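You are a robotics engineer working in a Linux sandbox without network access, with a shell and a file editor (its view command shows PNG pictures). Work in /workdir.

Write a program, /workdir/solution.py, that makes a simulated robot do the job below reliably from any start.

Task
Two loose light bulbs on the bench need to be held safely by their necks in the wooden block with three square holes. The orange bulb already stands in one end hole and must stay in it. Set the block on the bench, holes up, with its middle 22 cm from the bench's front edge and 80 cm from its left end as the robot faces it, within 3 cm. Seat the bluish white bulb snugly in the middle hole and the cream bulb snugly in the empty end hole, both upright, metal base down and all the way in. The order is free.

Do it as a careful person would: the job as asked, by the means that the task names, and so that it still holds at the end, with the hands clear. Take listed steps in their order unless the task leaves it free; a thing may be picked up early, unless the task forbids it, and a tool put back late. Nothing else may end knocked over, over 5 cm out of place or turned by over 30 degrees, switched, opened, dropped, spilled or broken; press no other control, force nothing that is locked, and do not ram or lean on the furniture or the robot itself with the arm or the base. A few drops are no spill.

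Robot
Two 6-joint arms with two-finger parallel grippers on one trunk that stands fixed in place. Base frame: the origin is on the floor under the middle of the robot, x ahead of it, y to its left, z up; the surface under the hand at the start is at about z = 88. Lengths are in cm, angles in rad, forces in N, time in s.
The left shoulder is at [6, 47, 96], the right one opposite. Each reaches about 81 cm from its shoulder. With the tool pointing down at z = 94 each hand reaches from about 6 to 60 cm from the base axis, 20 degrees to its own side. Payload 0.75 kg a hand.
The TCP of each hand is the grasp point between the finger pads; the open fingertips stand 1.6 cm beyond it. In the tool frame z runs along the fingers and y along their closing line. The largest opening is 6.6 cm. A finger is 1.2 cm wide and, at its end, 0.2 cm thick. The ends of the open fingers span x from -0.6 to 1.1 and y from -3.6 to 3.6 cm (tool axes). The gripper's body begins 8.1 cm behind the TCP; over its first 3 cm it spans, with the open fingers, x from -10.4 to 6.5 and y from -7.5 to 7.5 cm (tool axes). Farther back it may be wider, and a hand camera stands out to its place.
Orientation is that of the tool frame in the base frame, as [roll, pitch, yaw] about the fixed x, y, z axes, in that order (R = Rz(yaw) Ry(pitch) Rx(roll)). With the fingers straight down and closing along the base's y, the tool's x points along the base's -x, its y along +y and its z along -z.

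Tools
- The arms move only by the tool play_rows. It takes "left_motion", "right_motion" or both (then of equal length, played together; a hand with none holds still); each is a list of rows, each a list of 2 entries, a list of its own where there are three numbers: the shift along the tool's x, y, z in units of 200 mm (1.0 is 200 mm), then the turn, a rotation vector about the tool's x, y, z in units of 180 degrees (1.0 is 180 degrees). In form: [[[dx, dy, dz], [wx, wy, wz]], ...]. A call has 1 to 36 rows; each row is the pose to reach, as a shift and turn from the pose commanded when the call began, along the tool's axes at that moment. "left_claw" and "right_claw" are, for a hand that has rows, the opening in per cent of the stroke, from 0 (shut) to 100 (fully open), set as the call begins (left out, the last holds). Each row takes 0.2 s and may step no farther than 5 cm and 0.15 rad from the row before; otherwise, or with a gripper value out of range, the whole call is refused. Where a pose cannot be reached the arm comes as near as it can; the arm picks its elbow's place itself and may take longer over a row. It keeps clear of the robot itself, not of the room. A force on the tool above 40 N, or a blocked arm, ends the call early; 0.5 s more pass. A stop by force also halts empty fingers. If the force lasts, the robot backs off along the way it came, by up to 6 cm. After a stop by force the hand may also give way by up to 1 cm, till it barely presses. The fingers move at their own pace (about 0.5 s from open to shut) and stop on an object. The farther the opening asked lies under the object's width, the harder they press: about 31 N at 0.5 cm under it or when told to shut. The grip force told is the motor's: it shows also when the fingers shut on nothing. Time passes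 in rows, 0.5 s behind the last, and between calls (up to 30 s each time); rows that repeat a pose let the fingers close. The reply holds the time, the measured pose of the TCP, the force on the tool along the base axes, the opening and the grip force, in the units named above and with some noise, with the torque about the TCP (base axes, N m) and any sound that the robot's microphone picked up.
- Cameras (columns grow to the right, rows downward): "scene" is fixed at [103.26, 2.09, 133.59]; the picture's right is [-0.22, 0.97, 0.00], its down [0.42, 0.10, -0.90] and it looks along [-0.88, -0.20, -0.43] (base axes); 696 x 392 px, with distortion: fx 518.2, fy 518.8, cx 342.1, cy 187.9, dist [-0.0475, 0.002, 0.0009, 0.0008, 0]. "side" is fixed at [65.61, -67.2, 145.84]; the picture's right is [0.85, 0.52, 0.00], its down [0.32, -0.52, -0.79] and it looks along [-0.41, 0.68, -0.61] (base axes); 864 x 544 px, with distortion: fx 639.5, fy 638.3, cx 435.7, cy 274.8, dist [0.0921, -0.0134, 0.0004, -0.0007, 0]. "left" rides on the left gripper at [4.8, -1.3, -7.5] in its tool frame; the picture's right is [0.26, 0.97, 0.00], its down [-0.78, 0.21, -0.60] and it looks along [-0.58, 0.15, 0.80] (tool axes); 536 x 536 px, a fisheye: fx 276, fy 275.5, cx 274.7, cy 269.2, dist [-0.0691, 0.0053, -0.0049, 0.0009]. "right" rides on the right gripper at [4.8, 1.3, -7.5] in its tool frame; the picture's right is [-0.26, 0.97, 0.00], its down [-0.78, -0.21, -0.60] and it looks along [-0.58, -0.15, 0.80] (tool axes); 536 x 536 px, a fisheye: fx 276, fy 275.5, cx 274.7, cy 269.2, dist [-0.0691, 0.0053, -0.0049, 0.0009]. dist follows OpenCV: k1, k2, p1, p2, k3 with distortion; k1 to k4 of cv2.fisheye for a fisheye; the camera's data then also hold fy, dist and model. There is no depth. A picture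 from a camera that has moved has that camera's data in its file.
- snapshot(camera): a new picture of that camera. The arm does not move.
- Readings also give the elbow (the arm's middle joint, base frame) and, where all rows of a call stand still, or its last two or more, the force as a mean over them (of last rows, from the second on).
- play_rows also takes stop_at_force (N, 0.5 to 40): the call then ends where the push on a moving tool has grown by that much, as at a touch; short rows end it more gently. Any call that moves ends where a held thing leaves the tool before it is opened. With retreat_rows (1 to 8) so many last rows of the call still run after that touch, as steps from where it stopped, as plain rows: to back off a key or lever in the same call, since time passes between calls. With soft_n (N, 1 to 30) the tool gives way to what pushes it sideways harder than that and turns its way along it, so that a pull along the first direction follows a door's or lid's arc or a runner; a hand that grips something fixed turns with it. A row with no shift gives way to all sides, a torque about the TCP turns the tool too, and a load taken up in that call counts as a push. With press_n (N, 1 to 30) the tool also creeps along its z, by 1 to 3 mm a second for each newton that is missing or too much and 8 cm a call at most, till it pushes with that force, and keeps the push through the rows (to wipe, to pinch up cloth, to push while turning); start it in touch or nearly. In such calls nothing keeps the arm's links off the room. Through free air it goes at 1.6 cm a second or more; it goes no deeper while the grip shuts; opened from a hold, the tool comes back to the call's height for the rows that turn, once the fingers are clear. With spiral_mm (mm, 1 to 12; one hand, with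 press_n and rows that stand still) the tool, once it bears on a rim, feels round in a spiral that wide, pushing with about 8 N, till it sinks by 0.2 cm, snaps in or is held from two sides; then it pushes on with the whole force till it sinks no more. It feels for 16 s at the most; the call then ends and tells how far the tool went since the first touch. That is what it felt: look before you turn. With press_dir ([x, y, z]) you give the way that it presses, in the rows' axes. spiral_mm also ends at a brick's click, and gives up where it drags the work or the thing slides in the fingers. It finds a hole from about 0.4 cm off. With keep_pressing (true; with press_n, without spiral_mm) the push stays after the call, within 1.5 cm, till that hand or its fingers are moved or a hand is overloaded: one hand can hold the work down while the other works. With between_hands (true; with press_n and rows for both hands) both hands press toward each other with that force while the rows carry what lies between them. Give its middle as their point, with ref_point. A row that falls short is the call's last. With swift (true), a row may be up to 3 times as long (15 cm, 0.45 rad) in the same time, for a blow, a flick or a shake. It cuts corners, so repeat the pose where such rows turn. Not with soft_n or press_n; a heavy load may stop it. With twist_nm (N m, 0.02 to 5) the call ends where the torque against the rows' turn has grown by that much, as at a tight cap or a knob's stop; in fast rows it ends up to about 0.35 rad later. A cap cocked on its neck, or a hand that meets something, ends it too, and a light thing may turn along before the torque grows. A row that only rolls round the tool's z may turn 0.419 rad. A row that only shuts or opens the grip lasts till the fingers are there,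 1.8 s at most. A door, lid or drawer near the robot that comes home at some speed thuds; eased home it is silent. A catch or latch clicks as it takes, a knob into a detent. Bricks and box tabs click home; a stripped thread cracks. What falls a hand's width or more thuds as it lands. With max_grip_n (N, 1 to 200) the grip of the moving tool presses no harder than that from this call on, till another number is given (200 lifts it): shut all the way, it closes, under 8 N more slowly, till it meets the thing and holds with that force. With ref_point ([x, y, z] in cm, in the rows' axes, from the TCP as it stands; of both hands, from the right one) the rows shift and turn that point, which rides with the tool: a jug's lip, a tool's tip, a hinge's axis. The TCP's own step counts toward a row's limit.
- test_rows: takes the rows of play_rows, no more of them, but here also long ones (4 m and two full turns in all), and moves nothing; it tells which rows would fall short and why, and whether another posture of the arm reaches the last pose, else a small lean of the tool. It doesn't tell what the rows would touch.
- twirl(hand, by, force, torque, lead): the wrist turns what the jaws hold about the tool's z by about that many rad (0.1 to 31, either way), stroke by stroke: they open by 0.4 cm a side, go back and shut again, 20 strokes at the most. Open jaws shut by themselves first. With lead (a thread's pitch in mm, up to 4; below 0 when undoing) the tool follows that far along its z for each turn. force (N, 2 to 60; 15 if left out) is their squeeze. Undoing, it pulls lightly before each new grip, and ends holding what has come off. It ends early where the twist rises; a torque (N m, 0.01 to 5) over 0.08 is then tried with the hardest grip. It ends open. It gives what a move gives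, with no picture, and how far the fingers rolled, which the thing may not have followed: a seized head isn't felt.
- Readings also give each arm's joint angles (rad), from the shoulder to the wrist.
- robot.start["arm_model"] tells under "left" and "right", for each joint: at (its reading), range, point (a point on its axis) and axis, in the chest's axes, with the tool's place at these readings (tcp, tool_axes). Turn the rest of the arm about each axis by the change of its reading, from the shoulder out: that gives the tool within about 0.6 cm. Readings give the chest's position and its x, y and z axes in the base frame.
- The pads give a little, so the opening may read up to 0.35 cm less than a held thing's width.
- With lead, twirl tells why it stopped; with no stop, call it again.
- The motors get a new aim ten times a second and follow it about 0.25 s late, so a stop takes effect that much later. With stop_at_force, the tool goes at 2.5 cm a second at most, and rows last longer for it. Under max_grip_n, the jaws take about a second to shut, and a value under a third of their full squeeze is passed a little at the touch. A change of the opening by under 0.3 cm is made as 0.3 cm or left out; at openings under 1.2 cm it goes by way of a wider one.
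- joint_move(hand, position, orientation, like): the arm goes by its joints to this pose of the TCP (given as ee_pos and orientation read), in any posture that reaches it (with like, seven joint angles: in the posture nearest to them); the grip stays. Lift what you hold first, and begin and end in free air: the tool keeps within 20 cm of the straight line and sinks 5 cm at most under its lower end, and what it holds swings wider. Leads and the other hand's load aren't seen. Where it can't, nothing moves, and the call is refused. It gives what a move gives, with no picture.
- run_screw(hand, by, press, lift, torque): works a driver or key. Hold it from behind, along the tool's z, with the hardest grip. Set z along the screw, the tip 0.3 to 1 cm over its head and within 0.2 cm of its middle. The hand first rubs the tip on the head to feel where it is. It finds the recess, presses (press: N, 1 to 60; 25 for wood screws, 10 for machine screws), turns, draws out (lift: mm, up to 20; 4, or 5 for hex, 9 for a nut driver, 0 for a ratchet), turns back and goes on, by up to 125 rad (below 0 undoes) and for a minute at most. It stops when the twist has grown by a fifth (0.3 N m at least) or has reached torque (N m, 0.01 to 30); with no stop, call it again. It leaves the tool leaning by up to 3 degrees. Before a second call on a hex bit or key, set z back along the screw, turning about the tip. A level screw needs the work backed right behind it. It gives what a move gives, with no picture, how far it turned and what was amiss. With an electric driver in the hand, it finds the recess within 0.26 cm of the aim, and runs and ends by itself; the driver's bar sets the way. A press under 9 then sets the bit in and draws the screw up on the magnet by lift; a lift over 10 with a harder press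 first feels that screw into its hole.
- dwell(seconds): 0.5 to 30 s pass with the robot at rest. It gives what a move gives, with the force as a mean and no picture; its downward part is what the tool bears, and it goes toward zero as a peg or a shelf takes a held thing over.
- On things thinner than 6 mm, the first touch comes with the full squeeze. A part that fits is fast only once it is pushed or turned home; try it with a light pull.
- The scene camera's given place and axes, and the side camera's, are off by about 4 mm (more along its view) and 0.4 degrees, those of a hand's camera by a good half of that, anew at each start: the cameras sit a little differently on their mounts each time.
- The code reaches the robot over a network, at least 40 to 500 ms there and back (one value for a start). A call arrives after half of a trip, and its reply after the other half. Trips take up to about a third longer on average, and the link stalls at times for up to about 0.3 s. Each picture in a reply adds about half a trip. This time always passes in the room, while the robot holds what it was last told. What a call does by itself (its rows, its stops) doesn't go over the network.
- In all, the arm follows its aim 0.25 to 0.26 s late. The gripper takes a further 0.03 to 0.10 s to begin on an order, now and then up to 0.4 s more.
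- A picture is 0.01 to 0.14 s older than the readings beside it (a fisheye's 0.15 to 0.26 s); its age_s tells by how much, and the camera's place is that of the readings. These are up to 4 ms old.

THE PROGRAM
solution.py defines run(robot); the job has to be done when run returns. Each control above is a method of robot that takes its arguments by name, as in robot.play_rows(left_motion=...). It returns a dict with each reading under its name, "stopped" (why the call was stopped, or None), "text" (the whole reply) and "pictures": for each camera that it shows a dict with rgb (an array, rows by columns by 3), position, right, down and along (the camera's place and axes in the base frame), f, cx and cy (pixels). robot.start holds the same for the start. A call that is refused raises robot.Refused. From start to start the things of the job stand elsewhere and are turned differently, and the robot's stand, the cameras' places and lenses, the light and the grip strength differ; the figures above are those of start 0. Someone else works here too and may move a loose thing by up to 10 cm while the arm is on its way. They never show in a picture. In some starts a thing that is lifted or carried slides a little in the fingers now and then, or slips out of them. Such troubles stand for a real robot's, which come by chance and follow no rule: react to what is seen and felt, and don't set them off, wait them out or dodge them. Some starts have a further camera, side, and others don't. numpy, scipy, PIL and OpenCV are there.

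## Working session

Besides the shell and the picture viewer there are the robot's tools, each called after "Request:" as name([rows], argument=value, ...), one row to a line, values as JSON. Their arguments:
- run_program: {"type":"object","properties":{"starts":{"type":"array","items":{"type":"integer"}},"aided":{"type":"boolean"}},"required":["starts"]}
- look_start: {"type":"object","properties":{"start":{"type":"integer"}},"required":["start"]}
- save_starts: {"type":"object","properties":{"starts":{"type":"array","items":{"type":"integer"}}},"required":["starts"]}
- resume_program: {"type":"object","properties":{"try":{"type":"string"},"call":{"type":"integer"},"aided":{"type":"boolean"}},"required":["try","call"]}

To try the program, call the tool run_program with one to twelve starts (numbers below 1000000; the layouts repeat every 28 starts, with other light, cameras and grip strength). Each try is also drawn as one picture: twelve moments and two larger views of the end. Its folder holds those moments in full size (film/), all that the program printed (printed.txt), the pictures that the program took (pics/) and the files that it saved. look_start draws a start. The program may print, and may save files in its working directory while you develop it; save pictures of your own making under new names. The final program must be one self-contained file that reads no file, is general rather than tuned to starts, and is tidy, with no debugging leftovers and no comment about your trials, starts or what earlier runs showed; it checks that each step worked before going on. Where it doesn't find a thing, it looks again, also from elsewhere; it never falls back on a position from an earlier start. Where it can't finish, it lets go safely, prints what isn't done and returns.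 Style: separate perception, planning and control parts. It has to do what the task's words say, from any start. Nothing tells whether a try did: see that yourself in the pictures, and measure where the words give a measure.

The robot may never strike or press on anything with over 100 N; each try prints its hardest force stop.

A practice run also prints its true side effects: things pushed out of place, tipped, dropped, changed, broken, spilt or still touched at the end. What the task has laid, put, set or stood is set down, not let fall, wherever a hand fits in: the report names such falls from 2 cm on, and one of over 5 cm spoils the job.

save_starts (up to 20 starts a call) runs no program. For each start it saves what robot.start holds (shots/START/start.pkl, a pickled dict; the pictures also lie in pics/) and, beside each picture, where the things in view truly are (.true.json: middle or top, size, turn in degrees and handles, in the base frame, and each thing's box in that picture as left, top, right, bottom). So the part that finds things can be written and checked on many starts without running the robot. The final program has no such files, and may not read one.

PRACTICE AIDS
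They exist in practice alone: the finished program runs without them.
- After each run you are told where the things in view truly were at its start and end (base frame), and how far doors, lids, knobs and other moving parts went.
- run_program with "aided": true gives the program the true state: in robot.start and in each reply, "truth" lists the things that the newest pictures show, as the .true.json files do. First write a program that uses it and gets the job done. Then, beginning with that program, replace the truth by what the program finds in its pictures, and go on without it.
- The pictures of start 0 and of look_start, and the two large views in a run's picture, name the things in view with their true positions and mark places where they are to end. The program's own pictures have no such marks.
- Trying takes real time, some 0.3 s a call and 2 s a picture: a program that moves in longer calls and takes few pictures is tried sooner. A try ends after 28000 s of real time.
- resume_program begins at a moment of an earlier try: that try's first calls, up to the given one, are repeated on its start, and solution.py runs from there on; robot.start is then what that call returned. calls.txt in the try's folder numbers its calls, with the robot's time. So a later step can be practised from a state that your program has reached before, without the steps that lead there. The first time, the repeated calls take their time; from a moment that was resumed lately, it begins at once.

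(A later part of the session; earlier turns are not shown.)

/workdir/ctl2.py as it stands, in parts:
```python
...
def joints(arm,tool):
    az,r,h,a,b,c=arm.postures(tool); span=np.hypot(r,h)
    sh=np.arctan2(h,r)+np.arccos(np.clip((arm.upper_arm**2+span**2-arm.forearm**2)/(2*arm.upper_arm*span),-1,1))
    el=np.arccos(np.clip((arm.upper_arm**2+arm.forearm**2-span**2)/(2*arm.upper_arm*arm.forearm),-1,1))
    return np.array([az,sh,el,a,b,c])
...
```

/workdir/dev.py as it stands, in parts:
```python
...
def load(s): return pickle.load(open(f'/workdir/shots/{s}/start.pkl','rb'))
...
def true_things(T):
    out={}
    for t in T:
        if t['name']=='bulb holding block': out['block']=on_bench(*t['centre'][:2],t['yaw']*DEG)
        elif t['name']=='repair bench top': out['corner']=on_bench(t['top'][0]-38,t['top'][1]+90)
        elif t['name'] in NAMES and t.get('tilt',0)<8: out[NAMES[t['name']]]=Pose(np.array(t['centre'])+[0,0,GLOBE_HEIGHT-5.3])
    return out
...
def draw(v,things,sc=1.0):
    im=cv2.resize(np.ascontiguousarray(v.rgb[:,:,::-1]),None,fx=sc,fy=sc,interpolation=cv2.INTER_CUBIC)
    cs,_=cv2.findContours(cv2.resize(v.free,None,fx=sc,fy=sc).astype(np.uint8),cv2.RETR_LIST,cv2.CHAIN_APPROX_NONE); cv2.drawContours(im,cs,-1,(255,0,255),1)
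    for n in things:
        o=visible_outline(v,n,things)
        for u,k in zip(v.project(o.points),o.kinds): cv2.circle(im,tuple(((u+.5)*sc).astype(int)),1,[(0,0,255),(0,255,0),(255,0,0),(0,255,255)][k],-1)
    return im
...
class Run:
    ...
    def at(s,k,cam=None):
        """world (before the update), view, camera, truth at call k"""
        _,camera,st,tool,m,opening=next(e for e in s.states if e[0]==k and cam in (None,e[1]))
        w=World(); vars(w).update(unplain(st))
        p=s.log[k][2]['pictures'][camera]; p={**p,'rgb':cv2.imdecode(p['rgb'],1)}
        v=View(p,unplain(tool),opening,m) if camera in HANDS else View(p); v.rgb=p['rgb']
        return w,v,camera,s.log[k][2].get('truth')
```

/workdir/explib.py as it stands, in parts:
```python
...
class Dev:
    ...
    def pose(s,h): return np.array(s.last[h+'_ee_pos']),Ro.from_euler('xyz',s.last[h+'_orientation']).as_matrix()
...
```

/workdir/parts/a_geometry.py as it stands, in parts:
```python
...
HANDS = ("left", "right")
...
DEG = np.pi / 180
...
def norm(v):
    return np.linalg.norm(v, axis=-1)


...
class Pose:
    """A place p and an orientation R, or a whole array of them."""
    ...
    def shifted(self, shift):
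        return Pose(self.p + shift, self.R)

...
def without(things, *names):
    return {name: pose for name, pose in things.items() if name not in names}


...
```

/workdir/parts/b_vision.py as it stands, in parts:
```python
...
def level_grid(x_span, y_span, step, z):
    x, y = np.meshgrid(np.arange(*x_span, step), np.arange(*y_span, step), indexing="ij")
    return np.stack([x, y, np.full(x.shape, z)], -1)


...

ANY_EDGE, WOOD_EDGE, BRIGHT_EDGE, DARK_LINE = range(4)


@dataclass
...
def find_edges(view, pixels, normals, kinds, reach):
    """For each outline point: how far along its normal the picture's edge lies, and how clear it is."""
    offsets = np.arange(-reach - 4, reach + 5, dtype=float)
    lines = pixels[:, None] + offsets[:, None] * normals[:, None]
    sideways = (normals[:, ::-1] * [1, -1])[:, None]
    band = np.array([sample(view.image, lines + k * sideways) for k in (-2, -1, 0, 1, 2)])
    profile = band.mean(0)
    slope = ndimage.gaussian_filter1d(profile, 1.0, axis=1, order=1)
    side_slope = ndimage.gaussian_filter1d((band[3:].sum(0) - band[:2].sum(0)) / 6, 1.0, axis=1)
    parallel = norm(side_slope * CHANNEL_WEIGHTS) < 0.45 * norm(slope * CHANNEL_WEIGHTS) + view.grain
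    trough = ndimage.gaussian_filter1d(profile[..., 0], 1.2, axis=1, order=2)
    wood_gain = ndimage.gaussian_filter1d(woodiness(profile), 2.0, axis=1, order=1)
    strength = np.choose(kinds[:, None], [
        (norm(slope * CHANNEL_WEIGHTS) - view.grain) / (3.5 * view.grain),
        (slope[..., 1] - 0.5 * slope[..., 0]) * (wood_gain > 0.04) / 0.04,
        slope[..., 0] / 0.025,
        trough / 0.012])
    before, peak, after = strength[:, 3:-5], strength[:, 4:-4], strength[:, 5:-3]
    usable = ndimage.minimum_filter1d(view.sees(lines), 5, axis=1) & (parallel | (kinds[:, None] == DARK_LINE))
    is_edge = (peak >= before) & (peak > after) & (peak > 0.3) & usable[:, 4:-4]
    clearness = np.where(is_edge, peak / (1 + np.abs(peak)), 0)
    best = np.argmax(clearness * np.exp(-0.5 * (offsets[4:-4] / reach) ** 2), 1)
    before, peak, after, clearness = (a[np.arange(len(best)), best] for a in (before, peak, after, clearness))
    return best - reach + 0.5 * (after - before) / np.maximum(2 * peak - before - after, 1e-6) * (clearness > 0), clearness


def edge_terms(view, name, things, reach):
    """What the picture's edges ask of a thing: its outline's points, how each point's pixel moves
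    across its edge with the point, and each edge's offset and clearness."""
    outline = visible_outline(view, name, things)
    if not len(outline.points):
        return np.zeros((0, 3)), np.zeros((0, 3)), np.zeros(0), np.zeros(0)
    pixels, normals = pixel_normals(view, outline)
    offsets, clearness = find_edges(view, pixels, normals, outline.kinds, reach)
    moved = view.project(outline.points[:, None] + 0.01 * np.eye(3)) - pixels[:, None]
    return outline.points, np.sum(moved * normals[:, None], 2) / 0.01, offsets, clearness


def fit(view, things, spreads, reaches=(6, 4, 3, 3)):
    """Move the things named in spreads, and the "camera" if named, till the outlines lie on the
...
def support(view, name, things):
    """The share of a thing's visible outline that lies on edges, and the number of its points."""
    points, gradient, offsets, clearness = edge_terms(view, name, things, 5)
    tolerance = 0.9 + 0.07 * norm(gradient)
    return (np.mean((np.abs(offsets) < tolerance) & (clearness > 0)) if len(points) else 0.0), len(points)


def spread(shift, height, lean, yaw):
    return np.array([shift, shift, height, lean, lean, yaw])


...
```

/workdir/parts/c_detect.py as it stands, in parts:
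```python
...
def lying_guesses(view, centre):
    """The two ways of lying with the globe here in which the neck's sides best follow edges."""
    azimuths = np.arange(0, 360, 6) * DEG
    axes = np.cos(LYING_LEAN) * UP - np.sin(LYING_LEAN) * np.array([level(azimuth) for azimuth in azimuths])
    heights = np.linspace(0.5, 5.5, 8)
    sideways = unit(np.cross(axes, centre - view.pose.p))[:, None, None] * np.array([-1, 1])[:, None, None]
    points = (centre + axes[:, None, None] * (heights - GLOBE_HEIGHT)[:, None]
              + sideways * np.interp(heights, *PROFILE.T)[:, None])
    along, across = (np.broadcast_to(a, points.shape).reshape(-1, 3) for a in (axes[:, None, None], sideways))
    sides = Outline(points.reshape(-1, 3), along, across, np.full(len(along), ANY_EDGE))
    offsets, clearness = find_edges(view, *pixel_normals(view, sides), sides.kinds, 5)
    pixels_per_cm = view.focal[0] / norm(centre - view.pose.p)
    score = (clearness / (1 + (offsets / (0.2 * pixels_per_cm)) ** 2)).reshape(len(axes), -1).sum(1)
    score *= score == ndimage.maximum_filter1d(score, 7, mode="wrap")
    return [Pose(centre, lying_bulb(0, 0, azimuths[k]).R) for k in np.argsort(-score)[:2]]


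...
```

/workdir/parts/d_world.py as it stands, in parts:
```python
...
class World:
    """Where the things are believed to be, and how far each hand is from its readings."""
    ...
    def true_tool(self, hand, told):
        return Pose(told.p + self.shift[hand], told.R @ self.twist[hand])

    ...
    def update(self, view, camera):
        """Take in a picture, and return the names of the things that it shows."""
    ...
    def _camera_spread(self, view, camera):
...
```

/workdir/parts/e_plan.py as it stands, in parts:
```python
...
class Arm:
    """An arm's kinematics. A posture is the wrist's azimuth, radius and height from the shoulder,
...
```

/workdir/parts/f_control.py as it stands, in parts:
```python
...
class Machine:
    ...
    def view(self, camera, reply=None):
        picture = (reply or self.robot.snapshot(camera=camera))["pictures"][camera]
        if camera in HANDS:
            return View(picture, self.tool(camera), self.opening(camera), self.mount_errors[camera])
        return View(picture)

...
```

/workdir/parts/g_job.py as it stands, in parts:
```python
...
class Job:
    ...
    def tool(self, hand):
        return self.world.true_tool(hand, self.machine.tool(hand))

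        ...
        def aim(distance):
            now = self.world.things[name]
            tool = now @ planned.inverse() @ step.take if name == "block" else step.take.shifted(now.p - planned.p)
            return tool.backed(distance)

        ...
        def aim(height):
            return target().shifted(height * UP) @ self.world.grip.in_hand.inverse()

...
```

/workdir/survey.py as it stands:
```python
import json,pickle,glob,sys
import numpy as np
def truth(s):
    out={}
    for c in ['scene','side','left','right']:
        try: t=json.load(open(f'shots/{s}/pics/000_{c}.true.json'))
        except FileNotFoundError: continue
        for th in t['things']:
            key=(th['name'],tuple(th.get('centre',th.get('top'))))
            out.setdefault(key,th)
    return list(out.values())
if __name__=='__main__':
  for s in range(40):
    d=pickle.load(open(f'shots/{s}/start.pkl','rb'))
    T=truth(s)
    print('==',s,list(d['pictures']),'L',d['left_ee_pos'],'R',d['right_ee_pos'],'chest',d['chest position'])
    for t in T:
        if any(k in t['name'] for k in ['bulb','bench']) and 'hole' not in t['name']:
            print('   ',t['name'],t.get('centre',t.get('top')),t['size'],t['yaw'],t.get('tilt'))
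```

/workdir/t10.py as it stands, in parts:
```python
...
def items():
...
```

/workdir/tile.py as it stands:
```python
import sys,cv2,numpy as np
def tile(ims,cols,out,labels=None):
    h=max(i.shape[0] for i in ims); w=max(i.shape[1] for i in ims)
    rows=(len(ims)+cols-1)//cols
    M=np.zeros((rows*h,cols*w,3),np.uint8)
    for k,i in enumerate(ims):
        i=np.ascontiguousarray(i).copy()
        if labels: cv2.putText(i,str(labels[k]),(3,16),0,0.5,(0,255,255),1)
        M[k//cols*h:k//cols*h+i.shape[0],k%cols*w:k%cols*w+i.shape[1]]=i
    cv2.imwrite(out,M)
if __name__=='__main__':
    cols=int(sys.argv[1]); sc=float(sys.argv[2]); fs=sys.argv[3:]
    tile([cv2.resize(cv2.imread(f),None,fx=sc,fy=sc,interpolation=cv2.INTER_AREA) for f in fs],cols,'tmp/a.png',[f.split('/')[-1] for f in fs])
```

```bash
cd /workdir; python3 - <<'E'
p='/workdir/parts/b_vision.py'; s=open(p).read()
old=s[s.index("    best = np.argmax(clearness * np.exp"):s.index("def edge_terms")]
new='''    misfit = offsets[4:-4] / reach
    if reach > NEAR_REACH:
        misfit = (offsets[4:-4] - normals @ common_shift(clearness, normals, reach)[:, None]) / (2 + reach / 4)
    best = np.argmax(clearness * np.exp(-0.5 * misfit ** 2), 1)
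    before, peak, after, clearness = (a[np.arange(len(best)), best] for a in (before, peak, after, clearness))
    fraction = 0.5 * (after - before) / np.maximum(2 * peak - before - after, 1e-6)
    return best - reach + fraction * (clearness > 0), clearness


def common_shift(clearness, normals, reach):
    """The shift of a whole outline in the picture that brings the most points near clear edges."""
    votes = ndimage.grey_dilation(clearness, structure=-(np.arange(-5, 6)[None] / (2 + reach / 6)) ** 2)
    shifts = level_grid((-reach, reach), (-reach, reach), max(1, reach / 14), 0)[..., :2].reshape(-1, 2)
    shifts = shifts[norm(shifts) < reach]
    tally = np.take_along_axis(votes, np.rint(normals @ shifts.T).astype(int) + reach, 1).sum(0)
    return shifts[np.argmax(tally * (1 - 0.25 * (norm(shifts) / reach) ** 2))]


'''
s=s.replace(old,new)
s=s.replace("ANY_EDGE, WOOD_EDGE, BRIGHT_EDGE, DARK_LINE = range(4)\n","ANY_EDGE, WOOD_EDGE, BRIGHT_EDGE, DARK_LINE = range(4)\nNEAR_REACH = 5  # pixels\n")
s=s.replace("edge_terms(view, name, things, 5)","edge_terms(view, name, things, NEAR_REACH)")
open(p,'w').write(s)
p='/workdir/parts/c_detect.py'; s=open(p).read()
s=s.replace("sides.kinds, 5)","sides.kinds, NEAR_REACH)")
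open(p,'w').write(s)
E
OMP_NUM_THREADS=1 python3 reg.py '011_*' v; cat t8.py | head -40
```

```text
011_start1 7 left flag set() seen {'bluish'} rel 0.0 ['detect']
011_start1 48 scene flag set() seen {'bluish', 'block', 'orange'} rel 0.1 ['detect']
011_start1 110 right flag {'cream'} seen {'block', 'orange'} rel 0.0 ['detect']
011_start1 115 right flag set() seen {'block', 'cream'} rel 0.5 ['detect']
011_start2 49 right flag set() seen {'bluish', 'block'} rel 0.1 ['detect']
011_start3 48 scene flag set() seen {'block', 'cream', 'orange'} rel 0.1 ['detect']
011_start3 52 left flag {'bluish'} seen set() rel 0.0 ['detect']
011_start3 84 left flag {'block'} seen {'bluish'} rel 0.0 ['detect']
011_start3 92 left flag set() seen {'bluish', 'block'} rel 0.2 ['detect']
011_start3 162 scene flag set() seen {'bluish', 'block', 'orange'} rel 0.2 ['detect']
011_start4 21 right flag {'bluish'} seen {'block', 'cream', 'orange'} rel 0.0 ['detect']
011_start4 23 scene flag set() seen {'block', 'cream', 'orange'} rel 0.2 ['detect']
011_start4 48 scene flag set() seen {'block', 'cream', 'orange'} rel 0.3 ['detect']
011_start4 68 left flag set() seen {'bluish', 'block'} rel 0.7 ['detect']
011_start4 71 left flag set() seen {'bluish', 'block'} rel 0.8 ['detect']
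{'looks': 195, 'seen': 453, 'flag': 4, 'bad': np.int64(0), 'detect': 15} rel err 50/90/99 [0.22 0.59 0.82] 89s
from dev import *
cams=sys.argv[1].split(','); rng=range(*map(int,sys.argv[2].split(':')))
for s in rng:
    d=load(s); T=start_things(s)
    for c in cams:
        v=mkview(d,c); t=time.time()
        B=find_bulbs(v); t1=time.time()-t
        blk=find_block(v,B) if 'orange' in B else None
        o=''
        for n in HOLE_OF:
            vis=len(visible_outline(v,n,T).points)
            if n in B:
                p=at_height(v,B[n].p,T[n].p[2]-88); e=norm(p-T[n].p); o+=f' {n[:2]} {e:.1f}/{B[n].p[2]-T[n].p[2]:+.1f}'+(' LY' if B[n].lean>.5 else '')+(' WRONG' if e>5 else '')
            else: o+=f' {n[:2]} --{vis}'+('MISS' if vis>45 and (c not in HANDS or norm(T[n].p-v.pose.p)<45) else '')
        o+=' blk '+(f"{norm(blk.p-T['block'].p):.1f} {wrapped(blk.yaw-T['block'].yaw)/DEG:+.0f}" if blk else f"--{len(visible_outline(v,'block',T).points)}")
        f=find_bench_edge(v,'front',(12,50),(0,.1)); o+=' front '+(f"{f.p[0]-T['corner'].p[0]:+.1f} {f.yaw/DEG:+.1f}" if f else '--')
        if any(k in o for k in('MISS','WRONG','LY')) or ('orange' in B and blk is None and len(visible_outline(v,'block',T).points)>90) or len(sys.argv)>3: print(s,c,o,f'{t1:.1f}s')
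```

```bash
cd /workdir; cat > dbg1.py <<'E'
from dev import *
import dev
d,k=sys.argv[1].split(':'); r=Run(d); w,v,c,T=r.at(int(k))
print({n:(p.p.round(1),w.doubt[n]) for n,p in w.things.items()},w.shift.get(c),w._camera_spread(v,c).round(3))
print([(t['name'],t['centre']) for t in T or [] if 'bulb' in t['name'] and 'centre' in t])
f=dev.fit; ims=[]
w.aim(v,c); ims.append(draw(v,w.things,0.8))
def g(view,things,spreads,reaches=(6,4,3,3)):
    p0=view.pose; o=f(view,things,spreads,reaches); dd=view.pose-p0
    print(reaches,list(spreads),'cam',dd[:3].round(2),(dd[3:]/DEG).round(1),{n:((o[n].p-things[n].p).round(1).tolist(),round(float(support(view,n,o)[0]),2)) for n in spreads if n in o})
    if len(ims)<4: ims.append(draw(view,o,0.8))
    return o
dev.fit=g; World._detect=lambda *a:{}
print(w.update(v,c)); tile(ims,4,'tmp/a.png')
E
python3 dbg1.py 011_start1:110; cp tmp/a.png tmp/b.png; python3 dbg1.py 011_start3:84; python3 -c "
import cv2,numpy as np
a,b=cv2.imread('tmp/b.png'),cv2.imread('tmp/a.png'); cv2.imwrite('tmp/a.png',np.vstack([a[:260],b[:260]]))"
```

```text
{'block': (array([47.3,  4.6, 88. ]), 0.35), 'orange': (array([49.3, 12.4, 96.3]), 0.35), 'bluish': (array([47.3,  4.6, 96.3]), 0.35), 'cream': (array([ 32.9, -24.6,  95.8]), 2.0)} [-0.43332811  0.23712194 -0.64544738] [0.6   0.6   0.6   0.035 0.035 0.035]
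[('bulb holding block', [47.0, 4.9, 89.4]), ('daylight bulb', [47.0, 4.9, 93.8]), ('warm white bulb', [32.8, -24.1, 93.3])]
(8, 5, 3, 3) ['camera', 'block', 'cream'] cam [ 0.12 -0.13 -0.3 ] [ 1.   0.2 -1.9] {'block': ([-0.0, 0.1, 0.0], 0.09), 'cream': ([-0.3, -0.2, 0.0], 0.18)}
(24, 18, 13, 9, 6, 4, 3, 3) ['camera', 'block', 'cream'] cam [0.09 0.13 1.14] [ 1.8 -4.8 -0.6] {'block': ([-0.2, -0.1, -0.0], 0.89), 'cream': ([5.5, 1.0, 0.0], 0.15)}
(13, 9, 6, 4, 3, 3) ['camera', 'block'] cam [ 0.21 -0.28  0.08] [-0.2 -0.8 -2.1] {'block': ([-0.1, 0.1, -0.0], 0.1)}
{'orange', 'block'}
{'block': (array([47.2,  4.7, 88. ]), 0.35), 'bluish': (array([40.6,  8. , 98.3]), 0.35), 'orange': (array([49.3, 12.4, 96.3]), 0.35), 'cream': (array([ 31.8, -19.5,  95.8]), 0.35)} [0.28296755 0.29495426 0.62213277] [0.6   0.6   0.6   0.035 0.035 0.035]
[('bulb holding block', [47.3, 4.7, 89.4]), ('daylight bulb', [40.1, 6.4, 96.2]), ('warm white bulb', [31.9, -19.5, 93.3]), ('amber bulb', [49.4, 12.4, 93.8])]
(8, 5, 3, 3) ['camera', 'block'] cam [-0.39  0.11  0.49] [ 1.7  0.8 -1.6] {'block': ([0.1, -0.0, -0.0], 0.49)}
(24, 18, 13, 9, 6, 4, 3, 3) ['camera', 'block'] cam [-0.4   0.12  0.51] [ 1.7  0.9 -1.8] {'block': ([0.1, -0.0, -0.0], 0.47)}
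(13, 9, 6, 4, 3, 3) ['bluish'] cam [0. 0. 0.] [0. 0. 0.] {'bluish': ([0.0, -0.0, 0.0], 0.93)}
{'bluish'}
```

View /workdir/tmp/a.png

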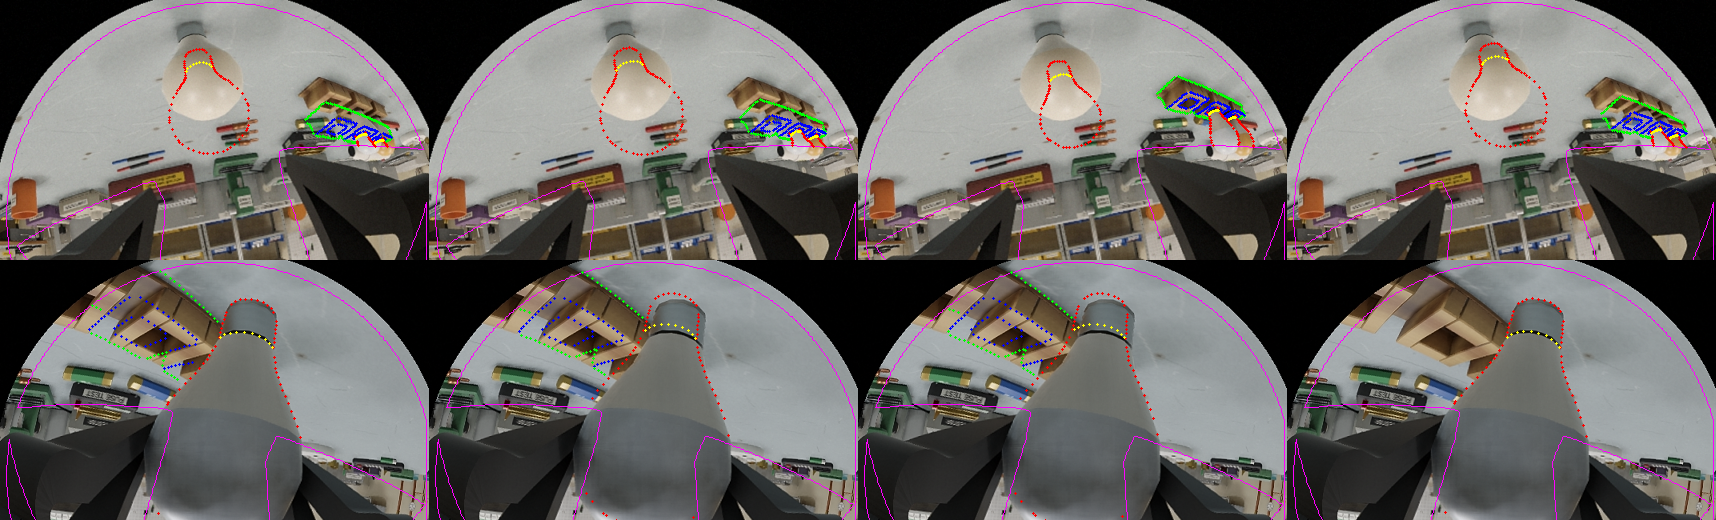

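```bash
cd /workdir; grep -E "(look|moved) right" runs/011_start1/log.txt | sed -E 's/(bl|cr|or)\??\[[^]]*\][yl]?[0-9]*e?(\[[^]]*\])?[-+L0-9]* /\1 /g; s/inhand.*//' | cut -c1-130 | sed -n 1,36p; echo; grep -E "(look|moved) left" runs/011_start3/log.txt | sed -E 's/(bl|cr|or)\??\[[^]]*\][yl]?[0-9]*e?(\[[^]]*\])?[-+L0-9]* /\1 /g; s/inhand.*//' | cut -c1-130 | grep -B1 look | grep -v "^--" | tail -40
```

```text
[ 20    51]    moved right [45.9 -20.7 104.3] az90 tilt35 miss[-0.10 -0.01 -0.16] F[-16 -6 -7]
[ 21    51]   look right 7.6s bl or  sh[0.0 -0.1 -1.0] tw[0.6 3.6 -0.9]
[ 25    69]    moved right [46.1 -20.4 105.1] az91 tilt39 miss[0.01 -0.06 0.01] F[-15 -3 -5]
[ 26    69]   look right 0.5s bl or  sh[-0.1 -0.0 -1.0] tw[0.3 3.5 -1.4]
[ 28    73]    moved right [45.9 -20.4 97.6] az89 tilt39 miss[0.09 -0.17 -0.07] F[-5 -1 2]
[ 29    73]   look right 0.8s bl or  sh[-0.4 0.0 -0.9] tw[-0.1 3.5 -2.3]
[ 32    78]    moved right [46.4 -18.8 94.6] az88 tilt39 miss[0.05 -0.05 0.17] F[4 2 4]
[ 33    78]   look right 1.1s bl bl or  sh[-0.6 0.1 -0.8] tw[-0.5 3.4 -3.2]
[ 35    82]    moved right [46.4 -17.7 93.0] az88 tilt38 miss[0.12 -0.03 0.08] F[-9 -5 2]
[ 37    84]    moved right [46.6 -16.7 91.5] az87 tilt38 miss[-0.07 0.03 0.17] F[-12 -4 1]
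[ 40    90]    moved right [46.2 -10.5 91.5] az81 tilt38 miss[-0.13 -0.10 0.00] F[-4 -4 3]
[ 41    90]   look right 0.8s bl bl or  sh[-0.6 0.2 -0.8] tw[-0.5 3.0 -3.3]
[ 43    94]    moved right [45.5 -4.5 91.3] az74 tilt38 miss[-0.02 -0.03 0.06] F[-13 -14 2]
[ 44    94]   look right 0.7s bl bl or  sh[-0.5 0.2 -0.7] tw[0.2 2.3 -3.5]
[ 47   100]   look right 1.0s bl bl or  sh[-0.4 0.2 -0.6] tw[1.0 2.4 -3.9]
[109   193]    moved right [28.7 -25.6 104.6] az14 tilt47 miss[0.07 -0.18 0.12] F[-3 -3 1]
[110   193]   look right 5.5s bl cr  sh[-0.5 0.2 1.0] tw[0.8 -1.6 -3.8]
[114   207]    moved right [28.1 -25.8 102.9] az13 tilt43 miss[-0.03 -0.13 0.15] F[-4 -1 6]
[115   207]   look right 6.4s bl cr  sh[-0.4 0.2 1.0] tw[0.6 -2.7 -3.3]
[117   216]    moved right [28.0 -25.6 99.7] az13 tilt42 miss[-0.08 -0.02 0.11] F[1 -3 4]
[118   216]   look right 0.7s bl cr  sh[-0.4 0.3 0.9] tw[0.3 -3.0 -3.6]
[121   221]    moved right [30.2 -25.4 97.2] az12 tilt42 miss[-0.02 0.06 0.37] F[4 10 2]
[122   221]   look right 0.2s bl cr  sh[-0.5 0.4 0.7] tw[0.5 -2.8 -4.2]
[125   225]    moved right [30.3 -25.5 97.9] az13 tilt42 miss[-0.12 0.12 -0.08] F[3 -0 -8]
[126   225]   look right 0.3s bl cr  sh[-0.5 0.4 0.7] tw[0.6 -2.9 -4.2]
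[128   228]    moved right [31.6 -25.0 96.2] az13 tilt42 miss[0.04 -0.02 0.15] F[-6 -7 1]
[130   230]    moved right [33.0 -24.8 95.1] az13 tilt42 miss[-0.17 0.03 0.02] F[-4 -11 -0]
[132   233]   look right 0.3s bl cr  sh[-0.5 0.4 0.6] tw[0.5 -2.6 -4.5] 
[134   236]    moved right [33.1 -24.6 96.3] az13 tilt42 miss[0.06 -0.12 0.09] F[5 3 -9]
[135   236]   look right 0.2s bl cr  sh[-0.5 0.4 0.6] tw[0.6 -2.6 -4.5] 
[137   241]    moved right [36.5 -18.6 99.3] az23 tilt42 miss[0.02 -0.12 0.05] F[-8 -9 0]
[138   241]   look right 0.3s bl cr  sh[-0.5 0.2 0.6] tw[1.1 -1.7 -4.5] 
[140   246]    moved right [41.9 -9.2 99.1] az38 tilt43 miss[-0.04 -0.13 0.22] F[-4 -4 -1]
[141   246]   look right 0.3s bl cr  sh[-0.6 0.2 0.3] tw[1.5 -0.1 -4.6] 
[143   251]    moved right [45.8 -3.1 99.4] az74 tilt46 miss[-0.10 -0.04 0.05] F[-15 -12 -1]
[144   251]   look right 0.6s bl cr  sh[-0.7 0.2 -0.7] tw[0.8 2.7 -4.1] 

[ 10    22]   look left 0.8s bl or cr  sh[0.5 0.2 -0.1] tw[-3.9 -1.2 -0.6]
[ 13    33]    moved left [20.5 76.4 116.2] az37 tilt9 miss[-0.00 -0.09 0.12] F[-2 1 -7]
[ 14    33]   look left 0.0s   sh[0.5 0.2 -0.1] tw[-3.9 -1.2 -0.6]
[ 16    37]    moved left [24.6 80.7 104.1] az37 tilt10 miss[-0.01 -0.13 0.09] F[0 -1 3]
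[ 17    37]   look left 0.0s   sh[0.5 0.2 -0.1] tw[-3.9 -1.2 -0.6]
[ 51    98]    moved left [32.9 20.8 104.1] az61 tilt54 miss[-0.09 0.04 -0.07] F[-6 12 -3]
[ 52    98]   look left 6.8s bl  sh[0.4 0.1 0.7] tw[0.4 -5.4 -7.1]
[ 54   108]    moved left [32.8 22.8 103.1] az73 tilt50 miss[0.04 0.05 0.11] F[-5 8 -3]
[ 55   108]   look left 0.1s bl  sh[0.3 0.2 0.6] tw[0.8 -5.6 -8.0]
[ 57   111]    moved left [33.1 22.8 99.2] az74 tilt49 miss[-0.01 -0.09 0.17] F[2 -3 6]
[ 58   111]   look left 0.1s bl  sh[0.3 0.2 0.5] tw[0.9 -5.3 -8.0]
[ 61   115]    moved left [33.8 25.1 97.7] az74 tilt50 miss[-0.01 -0.06 -0.11] F[7 -13 -2]
[ 62   115]   look left 0.1s bl  sh[0.3 0.3 0.6] tw[0.8 -5.1 -7.9]
[ 65   118]    moved left [33.9 24.9 97.8] az73 tilt50 miss[-0.02 -0.00 -0.34] F[-9 15 -1]
[ 66   118]   look left 0.2s bl  sh[0.3 0.3 0.6] tw[0.7 -4.9 -7.8]
[ 69   122]    moved left [33.9 24.8 97.4] az73 tilt50 miss[-0.07 0.09 0.01] F[-3 4 2]
[ 70   122]   look left 0.1s bl  sh[0.3 0.3 0.6] tw[0.8 -4.6 -7.9]
[ 73   126]    moved left [34.8 27.8 95.3] az74 tilt50 miss[0.01 0.05 -0.00] F[10 -15 -2]
[ 75   128]   look left 0.2s bl  sh[0.3 0.3 0.6] tw[0.8 -4.6 -7.9] 
[ 77   131]    moved left [34.8 27.9 96.5] az73 tilt50 miss[0.05 -0.07 0.04] F[-1 2 -9]
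[ 78   131]   look left 0.1s bl  sh[0.3 0.3 0.6] tw[0.8 -4.6 -7.9] 
[ 80   136]    moved left [37.7 18.4 97.6] az56 tilt50 miss[-0.08 0.08 -0.16] F[-7 13 0]
[ 81   136]   look left 0.1s bl  sh[0.3 0.3 0.6] tw[0.8 -4.6 -7.9] 
[ 83   140]    moved left [40.7 7.9 97.8] az37 tilt50 miss[0.11 0.17 0.31] F[-4 7 -0]
[ 84   140]   look left 5.5s bl bl  sh[0.3 0.3 0.6] tw[0.8 -4.6 -7.9] 
[ 88   156]    moved left [35.6 31.3 109.1] az-6 tilt17 miss[-0.04 0.07 -0.27] F[-6 3 -1]
[ 89   156]   look left 0.3s bl bl  sh[0.0 0.4 0.1] tw[-2.7 -2.4 -3.2] 
[ 91   161]    moved left [38.4 19.6 107.3] az-14 tilt26 miss[-0.08 0.09 0.07] F[-2 2 -0]
[ 92   161]   look left 5.8s bl bl  sh[-0.0 -0.3 0.6] tw[-2.1 -3.4 -2.0] 
[ 94   171]    moved left [41.2 9.2 104.7] az-11 tilt33 miss[-0.03 0.14 -0.20] F[-6 8 -0]
[ 95   171]   look left 0.5s bl bl  sh[-0.1 -0.7 0.8] tw[-1.1 -3.6 -1.9] 
[ 97   176]    moved left [47.8 5.3 99.4] az-7 tilt50 miss[-0.19 0.08 -0.11] F[-4 7 1]
[ 98   176]   look left 0.8s bl or bl  sh[-0.6 -1.3 0.9] tw[-0.3 -3.9 -1.2] 
[101   180]    moved left [48.3 6.3 98.4] az-5 tilt50 miss[-0.06 0.01 0.13] F[4 -8 2]
[102   180]   look left 0.7s bl or bl  sh[-0.6 -1.3 0.9] tw[-0.2 -3.9 -1.3] 
[106   185]    moved left [48.2 6.3 97.1] az-5 tilt50 miss[0.01 0.03 -0.03] F[3 -4 6]
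[107   185]   look left 0.1s bl or bl  sh[-0.6 -1.4 0.9] tw[-0.1 -3.7 -1.4] 
[109   188]    moved left [48.3 6.3 96.0] az-5 tilt50 miss[0.02 0.04 0.09] F[2 -6 6]
[111   189]   look left 0.7s bl or bl  sh[-0.7 -1.4 0.8] tw[0.1 -3.3 -1.5] 
[114   195]   look left 0.8s bl or bl  sh[-0.6 -1.4 1.0] tw[0.5 -3.4 -1.9]
```

```bash
cd /workdir; cat > hand_err.py <<'E'
from dev import *
out={}
for d in sorted(glob.glob('/workdir/runs/'+sys.argv[1])):
    r=Run(os.path.basename(d))
    for k,cam,st,*_ in r.states:
        if cam not in HANDS: continue
        if any(abs(np.linalg.det(p[2])-1)>1e-3 for p in st['things'].values()): continue
        w,v,c,T=r.at(k,cam); World._detect=lambda *a:{}
        seen=w.update(v,c); TT=without(true_things(T),'corner')
        if w.grip: TT.pop(w.grip.name,None)
        names=[n for n in seen if n in TT]
        if 'block' not in names: continue
        v.pose=v.pose.shifted(TT['block'].p-w.things['block'].p)
        things={**w.things,**TT}
        if w.grip and w.grip.name!='block': things[w.grip.name]=w.things[w.grip.name].shifted(TT['block'].p-w.things['block'].p)
        o=fit(v,things,{'camera':spread(1.5,1.5,5*DEG,5*DEG),**{n:spread(0.05,0.03,0.2*DEG,0.3*DEG) for n in names}},(8,5,3,3,3))
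        sh,cnt=support(v,'block',o)
        if sh>0.8 and cnt>110:
            q=next(e[2][c+'_joint angles'] for e in r.log[k::-1] if c+'_joint angles' in e[2])
            out.setdefault((os.path.basename(d),c),[]).append((k,v.tool.p,v.tool.R,v.true_tool()-v.tool,np.array(q),len(names),norm(TT['block'].p-v.pose.p)))
pickle.dump(out,open('tmp/hand_err.pkl','wb'))
E
OMP_NUM_THREADS=1 python3 hand_err.py '011_*'
cat > hand_err2.py <<'E'
from ctl2 import *
D=pickle.load(open('tmp/hand_err.pkl','rb')); st=load(0)
f=lambda v,n=1:' '.join(f'{x:4.{n}f}' for x in v)
for (d,h),L in D.items():
    arm=Arm(st['arm_model'][h],Pose(st['chest position'],np.transpose(st['chest axes'])))
    A=[];b=[]; W=np.r_[[1/.3]*3,[1/(1*DEG)]*3]
    for k,p,R,err,q,n,dist in L:
        M=Pose(p,R); q=joints(arm,M); J=np.linalg.inv(np.array([(joints(arm,M+np.eye(6)[i]*1e-4)-q)/1e-4 for i in range(6)]).T)
        C=np.zeros((6,3)); C[3:]=R; T=np.zeros((6,3)); T[:3]=R
        A.append(np.hstack([J,C,T])); b.append(err)
    A=np.array(A); b=np.array(b)
    for lab,pr in (('joints',[3*DEG]*6+[.3*DEG]*3+[.1]*3),('tool',[.3*DEG]*6+[3*DEG]*3+[1]*3)):
        X=np.vstack([(A*W[:,None]).reshape(-1,12),np.diag(1/np.array(pr))]); x=np.linalg.lstsq(X,np.r_[(b*W).ravel(),np.zeros(12)],rcond=None)[0]
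        res=b-A@x
        print(d[4:],h,len(L),lab,'q',f(x[:6]/DEG),'| t',f(x[6:9]/DEG),f(x[9:]),'| rms',f(res[:,:3].std(0),2),f(res[:,3:].std(0)/DEG),'| raw',f(np.sqrt((b[:,:3]**2).mean(0))),f(np.sqrt((b[:,3:]**2).mean(0))/DEG))
E
python3 hand_err2.py
```

```text
start1 left 11 joints q -0.5 -0.2  0.2  0.9  0.1  2.5 | t -0.1  0.0  0.0 -0.0  0.0  0.0 | rms 0.08 0.08 0.12  0.3  0.4  0.4 | raw  0.2  0.4  0.2  2.4  0.9  2.2
start1 left 11 tool q -0.3 -0.1  0.0  0.2 -0.1  0.0 | t -0.2 -0.5  2.9 -0.2 -0.1 -0.1 | rms 0.10 0.08 0.14  0.4  0.4  0.5 | raw  0.2  0.4  0.2  2.4  0.9  2.2
start1 right 11 joints q  1.6 -0.5  0.8 -4.2  0.8 -0.6 | t  0.0  0.0 -0.0  0.0 -0.0 -0.1 | rms 0.14 0.11 0.31  0.3  0.5  0.2 | raw  0.4  0.4  0.9  3.2  2.7  3.3
start1 right 11 tool q  0.5 -0.6  0.1 -1.8  0.1 -0.0 | t -0.0  0.1 -2.9 -0.4  0.4 -0.3 | rms 0.13 0.11 0.60  0.9  1.0  0.4 | raw  0.4  0.4  0.9  3.2  2.7  3.3
start2 left 2 joints q -0.7  0.1 -0.1  2.0 -0.9 -3.0 | t -0.1 -0.0 -0.0  0.0 -0.0  0.0 | rms 0.05 0.08 0.10  0.1  0.2  0.1 | raw  0.2  0.2  0.1  0.2  1.6  2.4
start2 left 2 tool q  0.0  0.0  0.0  0.0 -0.0 -0.0 | t -1.8 -1.0 -1.8 -0.2  0.0 -0.0 | rms 0.11 0.13 0.08  0.1  0.1  0.2 | raw  0.2  0.2  0.1  0.2  1.6  2.4
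start2 right 13 joints q -0.0 -0.1  0.2  0.2 -0.0  0.2 | t -0.0 -0.0  0.0  0.0  0.0 -0.0 | rms 0.06 0.04 0.10  0.2  0.3  0.1 | raw  0.1  0.1  0.1  0.4  0.4  0.2
start2 right 13 tool q  0.0 -0.0  0.0  0.0 -0.0  0.0 | t -0.0 -0.2  0.3 -0.1 -0.0 -0.0 | rms 0.06 0.04 0.10  0.2  0.4  0.1 | raw  0.1  0.1  0.1  0.4  0.4  0.2
start3 left 8 joints q -2.0 -0.3  0.4  4.5 -0.9 -4.5 | t -0.1 -0.1 -0.0  0.0  0.0 -0.0 | rms 0.13 0.06 0.18  0.3  0.5  0.3 | raw  0.6  1.4  0.8  1.5  3.7  1.6
start3 left 8 tool q -0.7 -0.1  0.2  1.0 -0.7 -0.0 | t -0.6 -2.5 -1.7 -0.4 -0.6 -0.5 | rms 0.36 0.37 0.29  1.2  0.7  1.1 | raw  0.6  1.4  0.8  1.5  3.7  1.6
start3 right 7 joints q  0.8  0.3 -0.6 -1.8 -1.4 -0.4 | t  0.1 -0.1 -0.0  0.0  0.1 -0.0 | rms 0.08 0.10 0.08  0.3  0.2  0.1 | raw  0.3  0.3  0.4  1.2  1.9  1.1
start3 right 7 tool q  0.2 -0.0  0.2 -0.5 -0.4 -0.0 | t  0.5  0.4 -1.3  0.2  0.3  0.2 | rms 0.15 0.03 0.20  0.5  0.7  0.4 | raw  0.3  0.3  0.4  1.2  1.9  1.1
start4 left 15 joints q  1.9 -0.1  0.7 -3.5  2.5  0.6 | t  0.5  0.1  0.0  0.2 -0.1 -0.1 | rms 0.11 0.25 0.26  0.3  0.5  0.2 | raw  0.8  1.5  0.7  1.1  3.6  3.5
start4 left 15 tool q  1.7  0.1 -0.3 -2.0  1.5 -0.0 | t  0.9  0.0 -0.5  0.2 -0.0 -0.2 | rms 0.28 0.27 0.30  0.6  0.5  0.8 | raw  0.8  1.5  0.7  1.1  3.6  3.5
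start4 right 5 joints q  0.5 -0.0 -0.0 -1.2 -0.4  0.3 | t -0.0 -0.0  0.0  0.0  0.0 -0.0 | rms 0.08 0.05 0.07  0.0  0.2  0.1 | raw  0.1  0.1  0.2  0.6  0.9  0.3
start4 right 5 tool q -0.0 -0.0  0.1 -0.2 -0.1 -0.0 | t  0.4  0.2 -0.6  0.0  0.1  0.1 | rms 0.08 0.08 0.15  0.3  0.4  0.2 | raw  0.1  0.1  0.2  0.6  0.9  0.3
```

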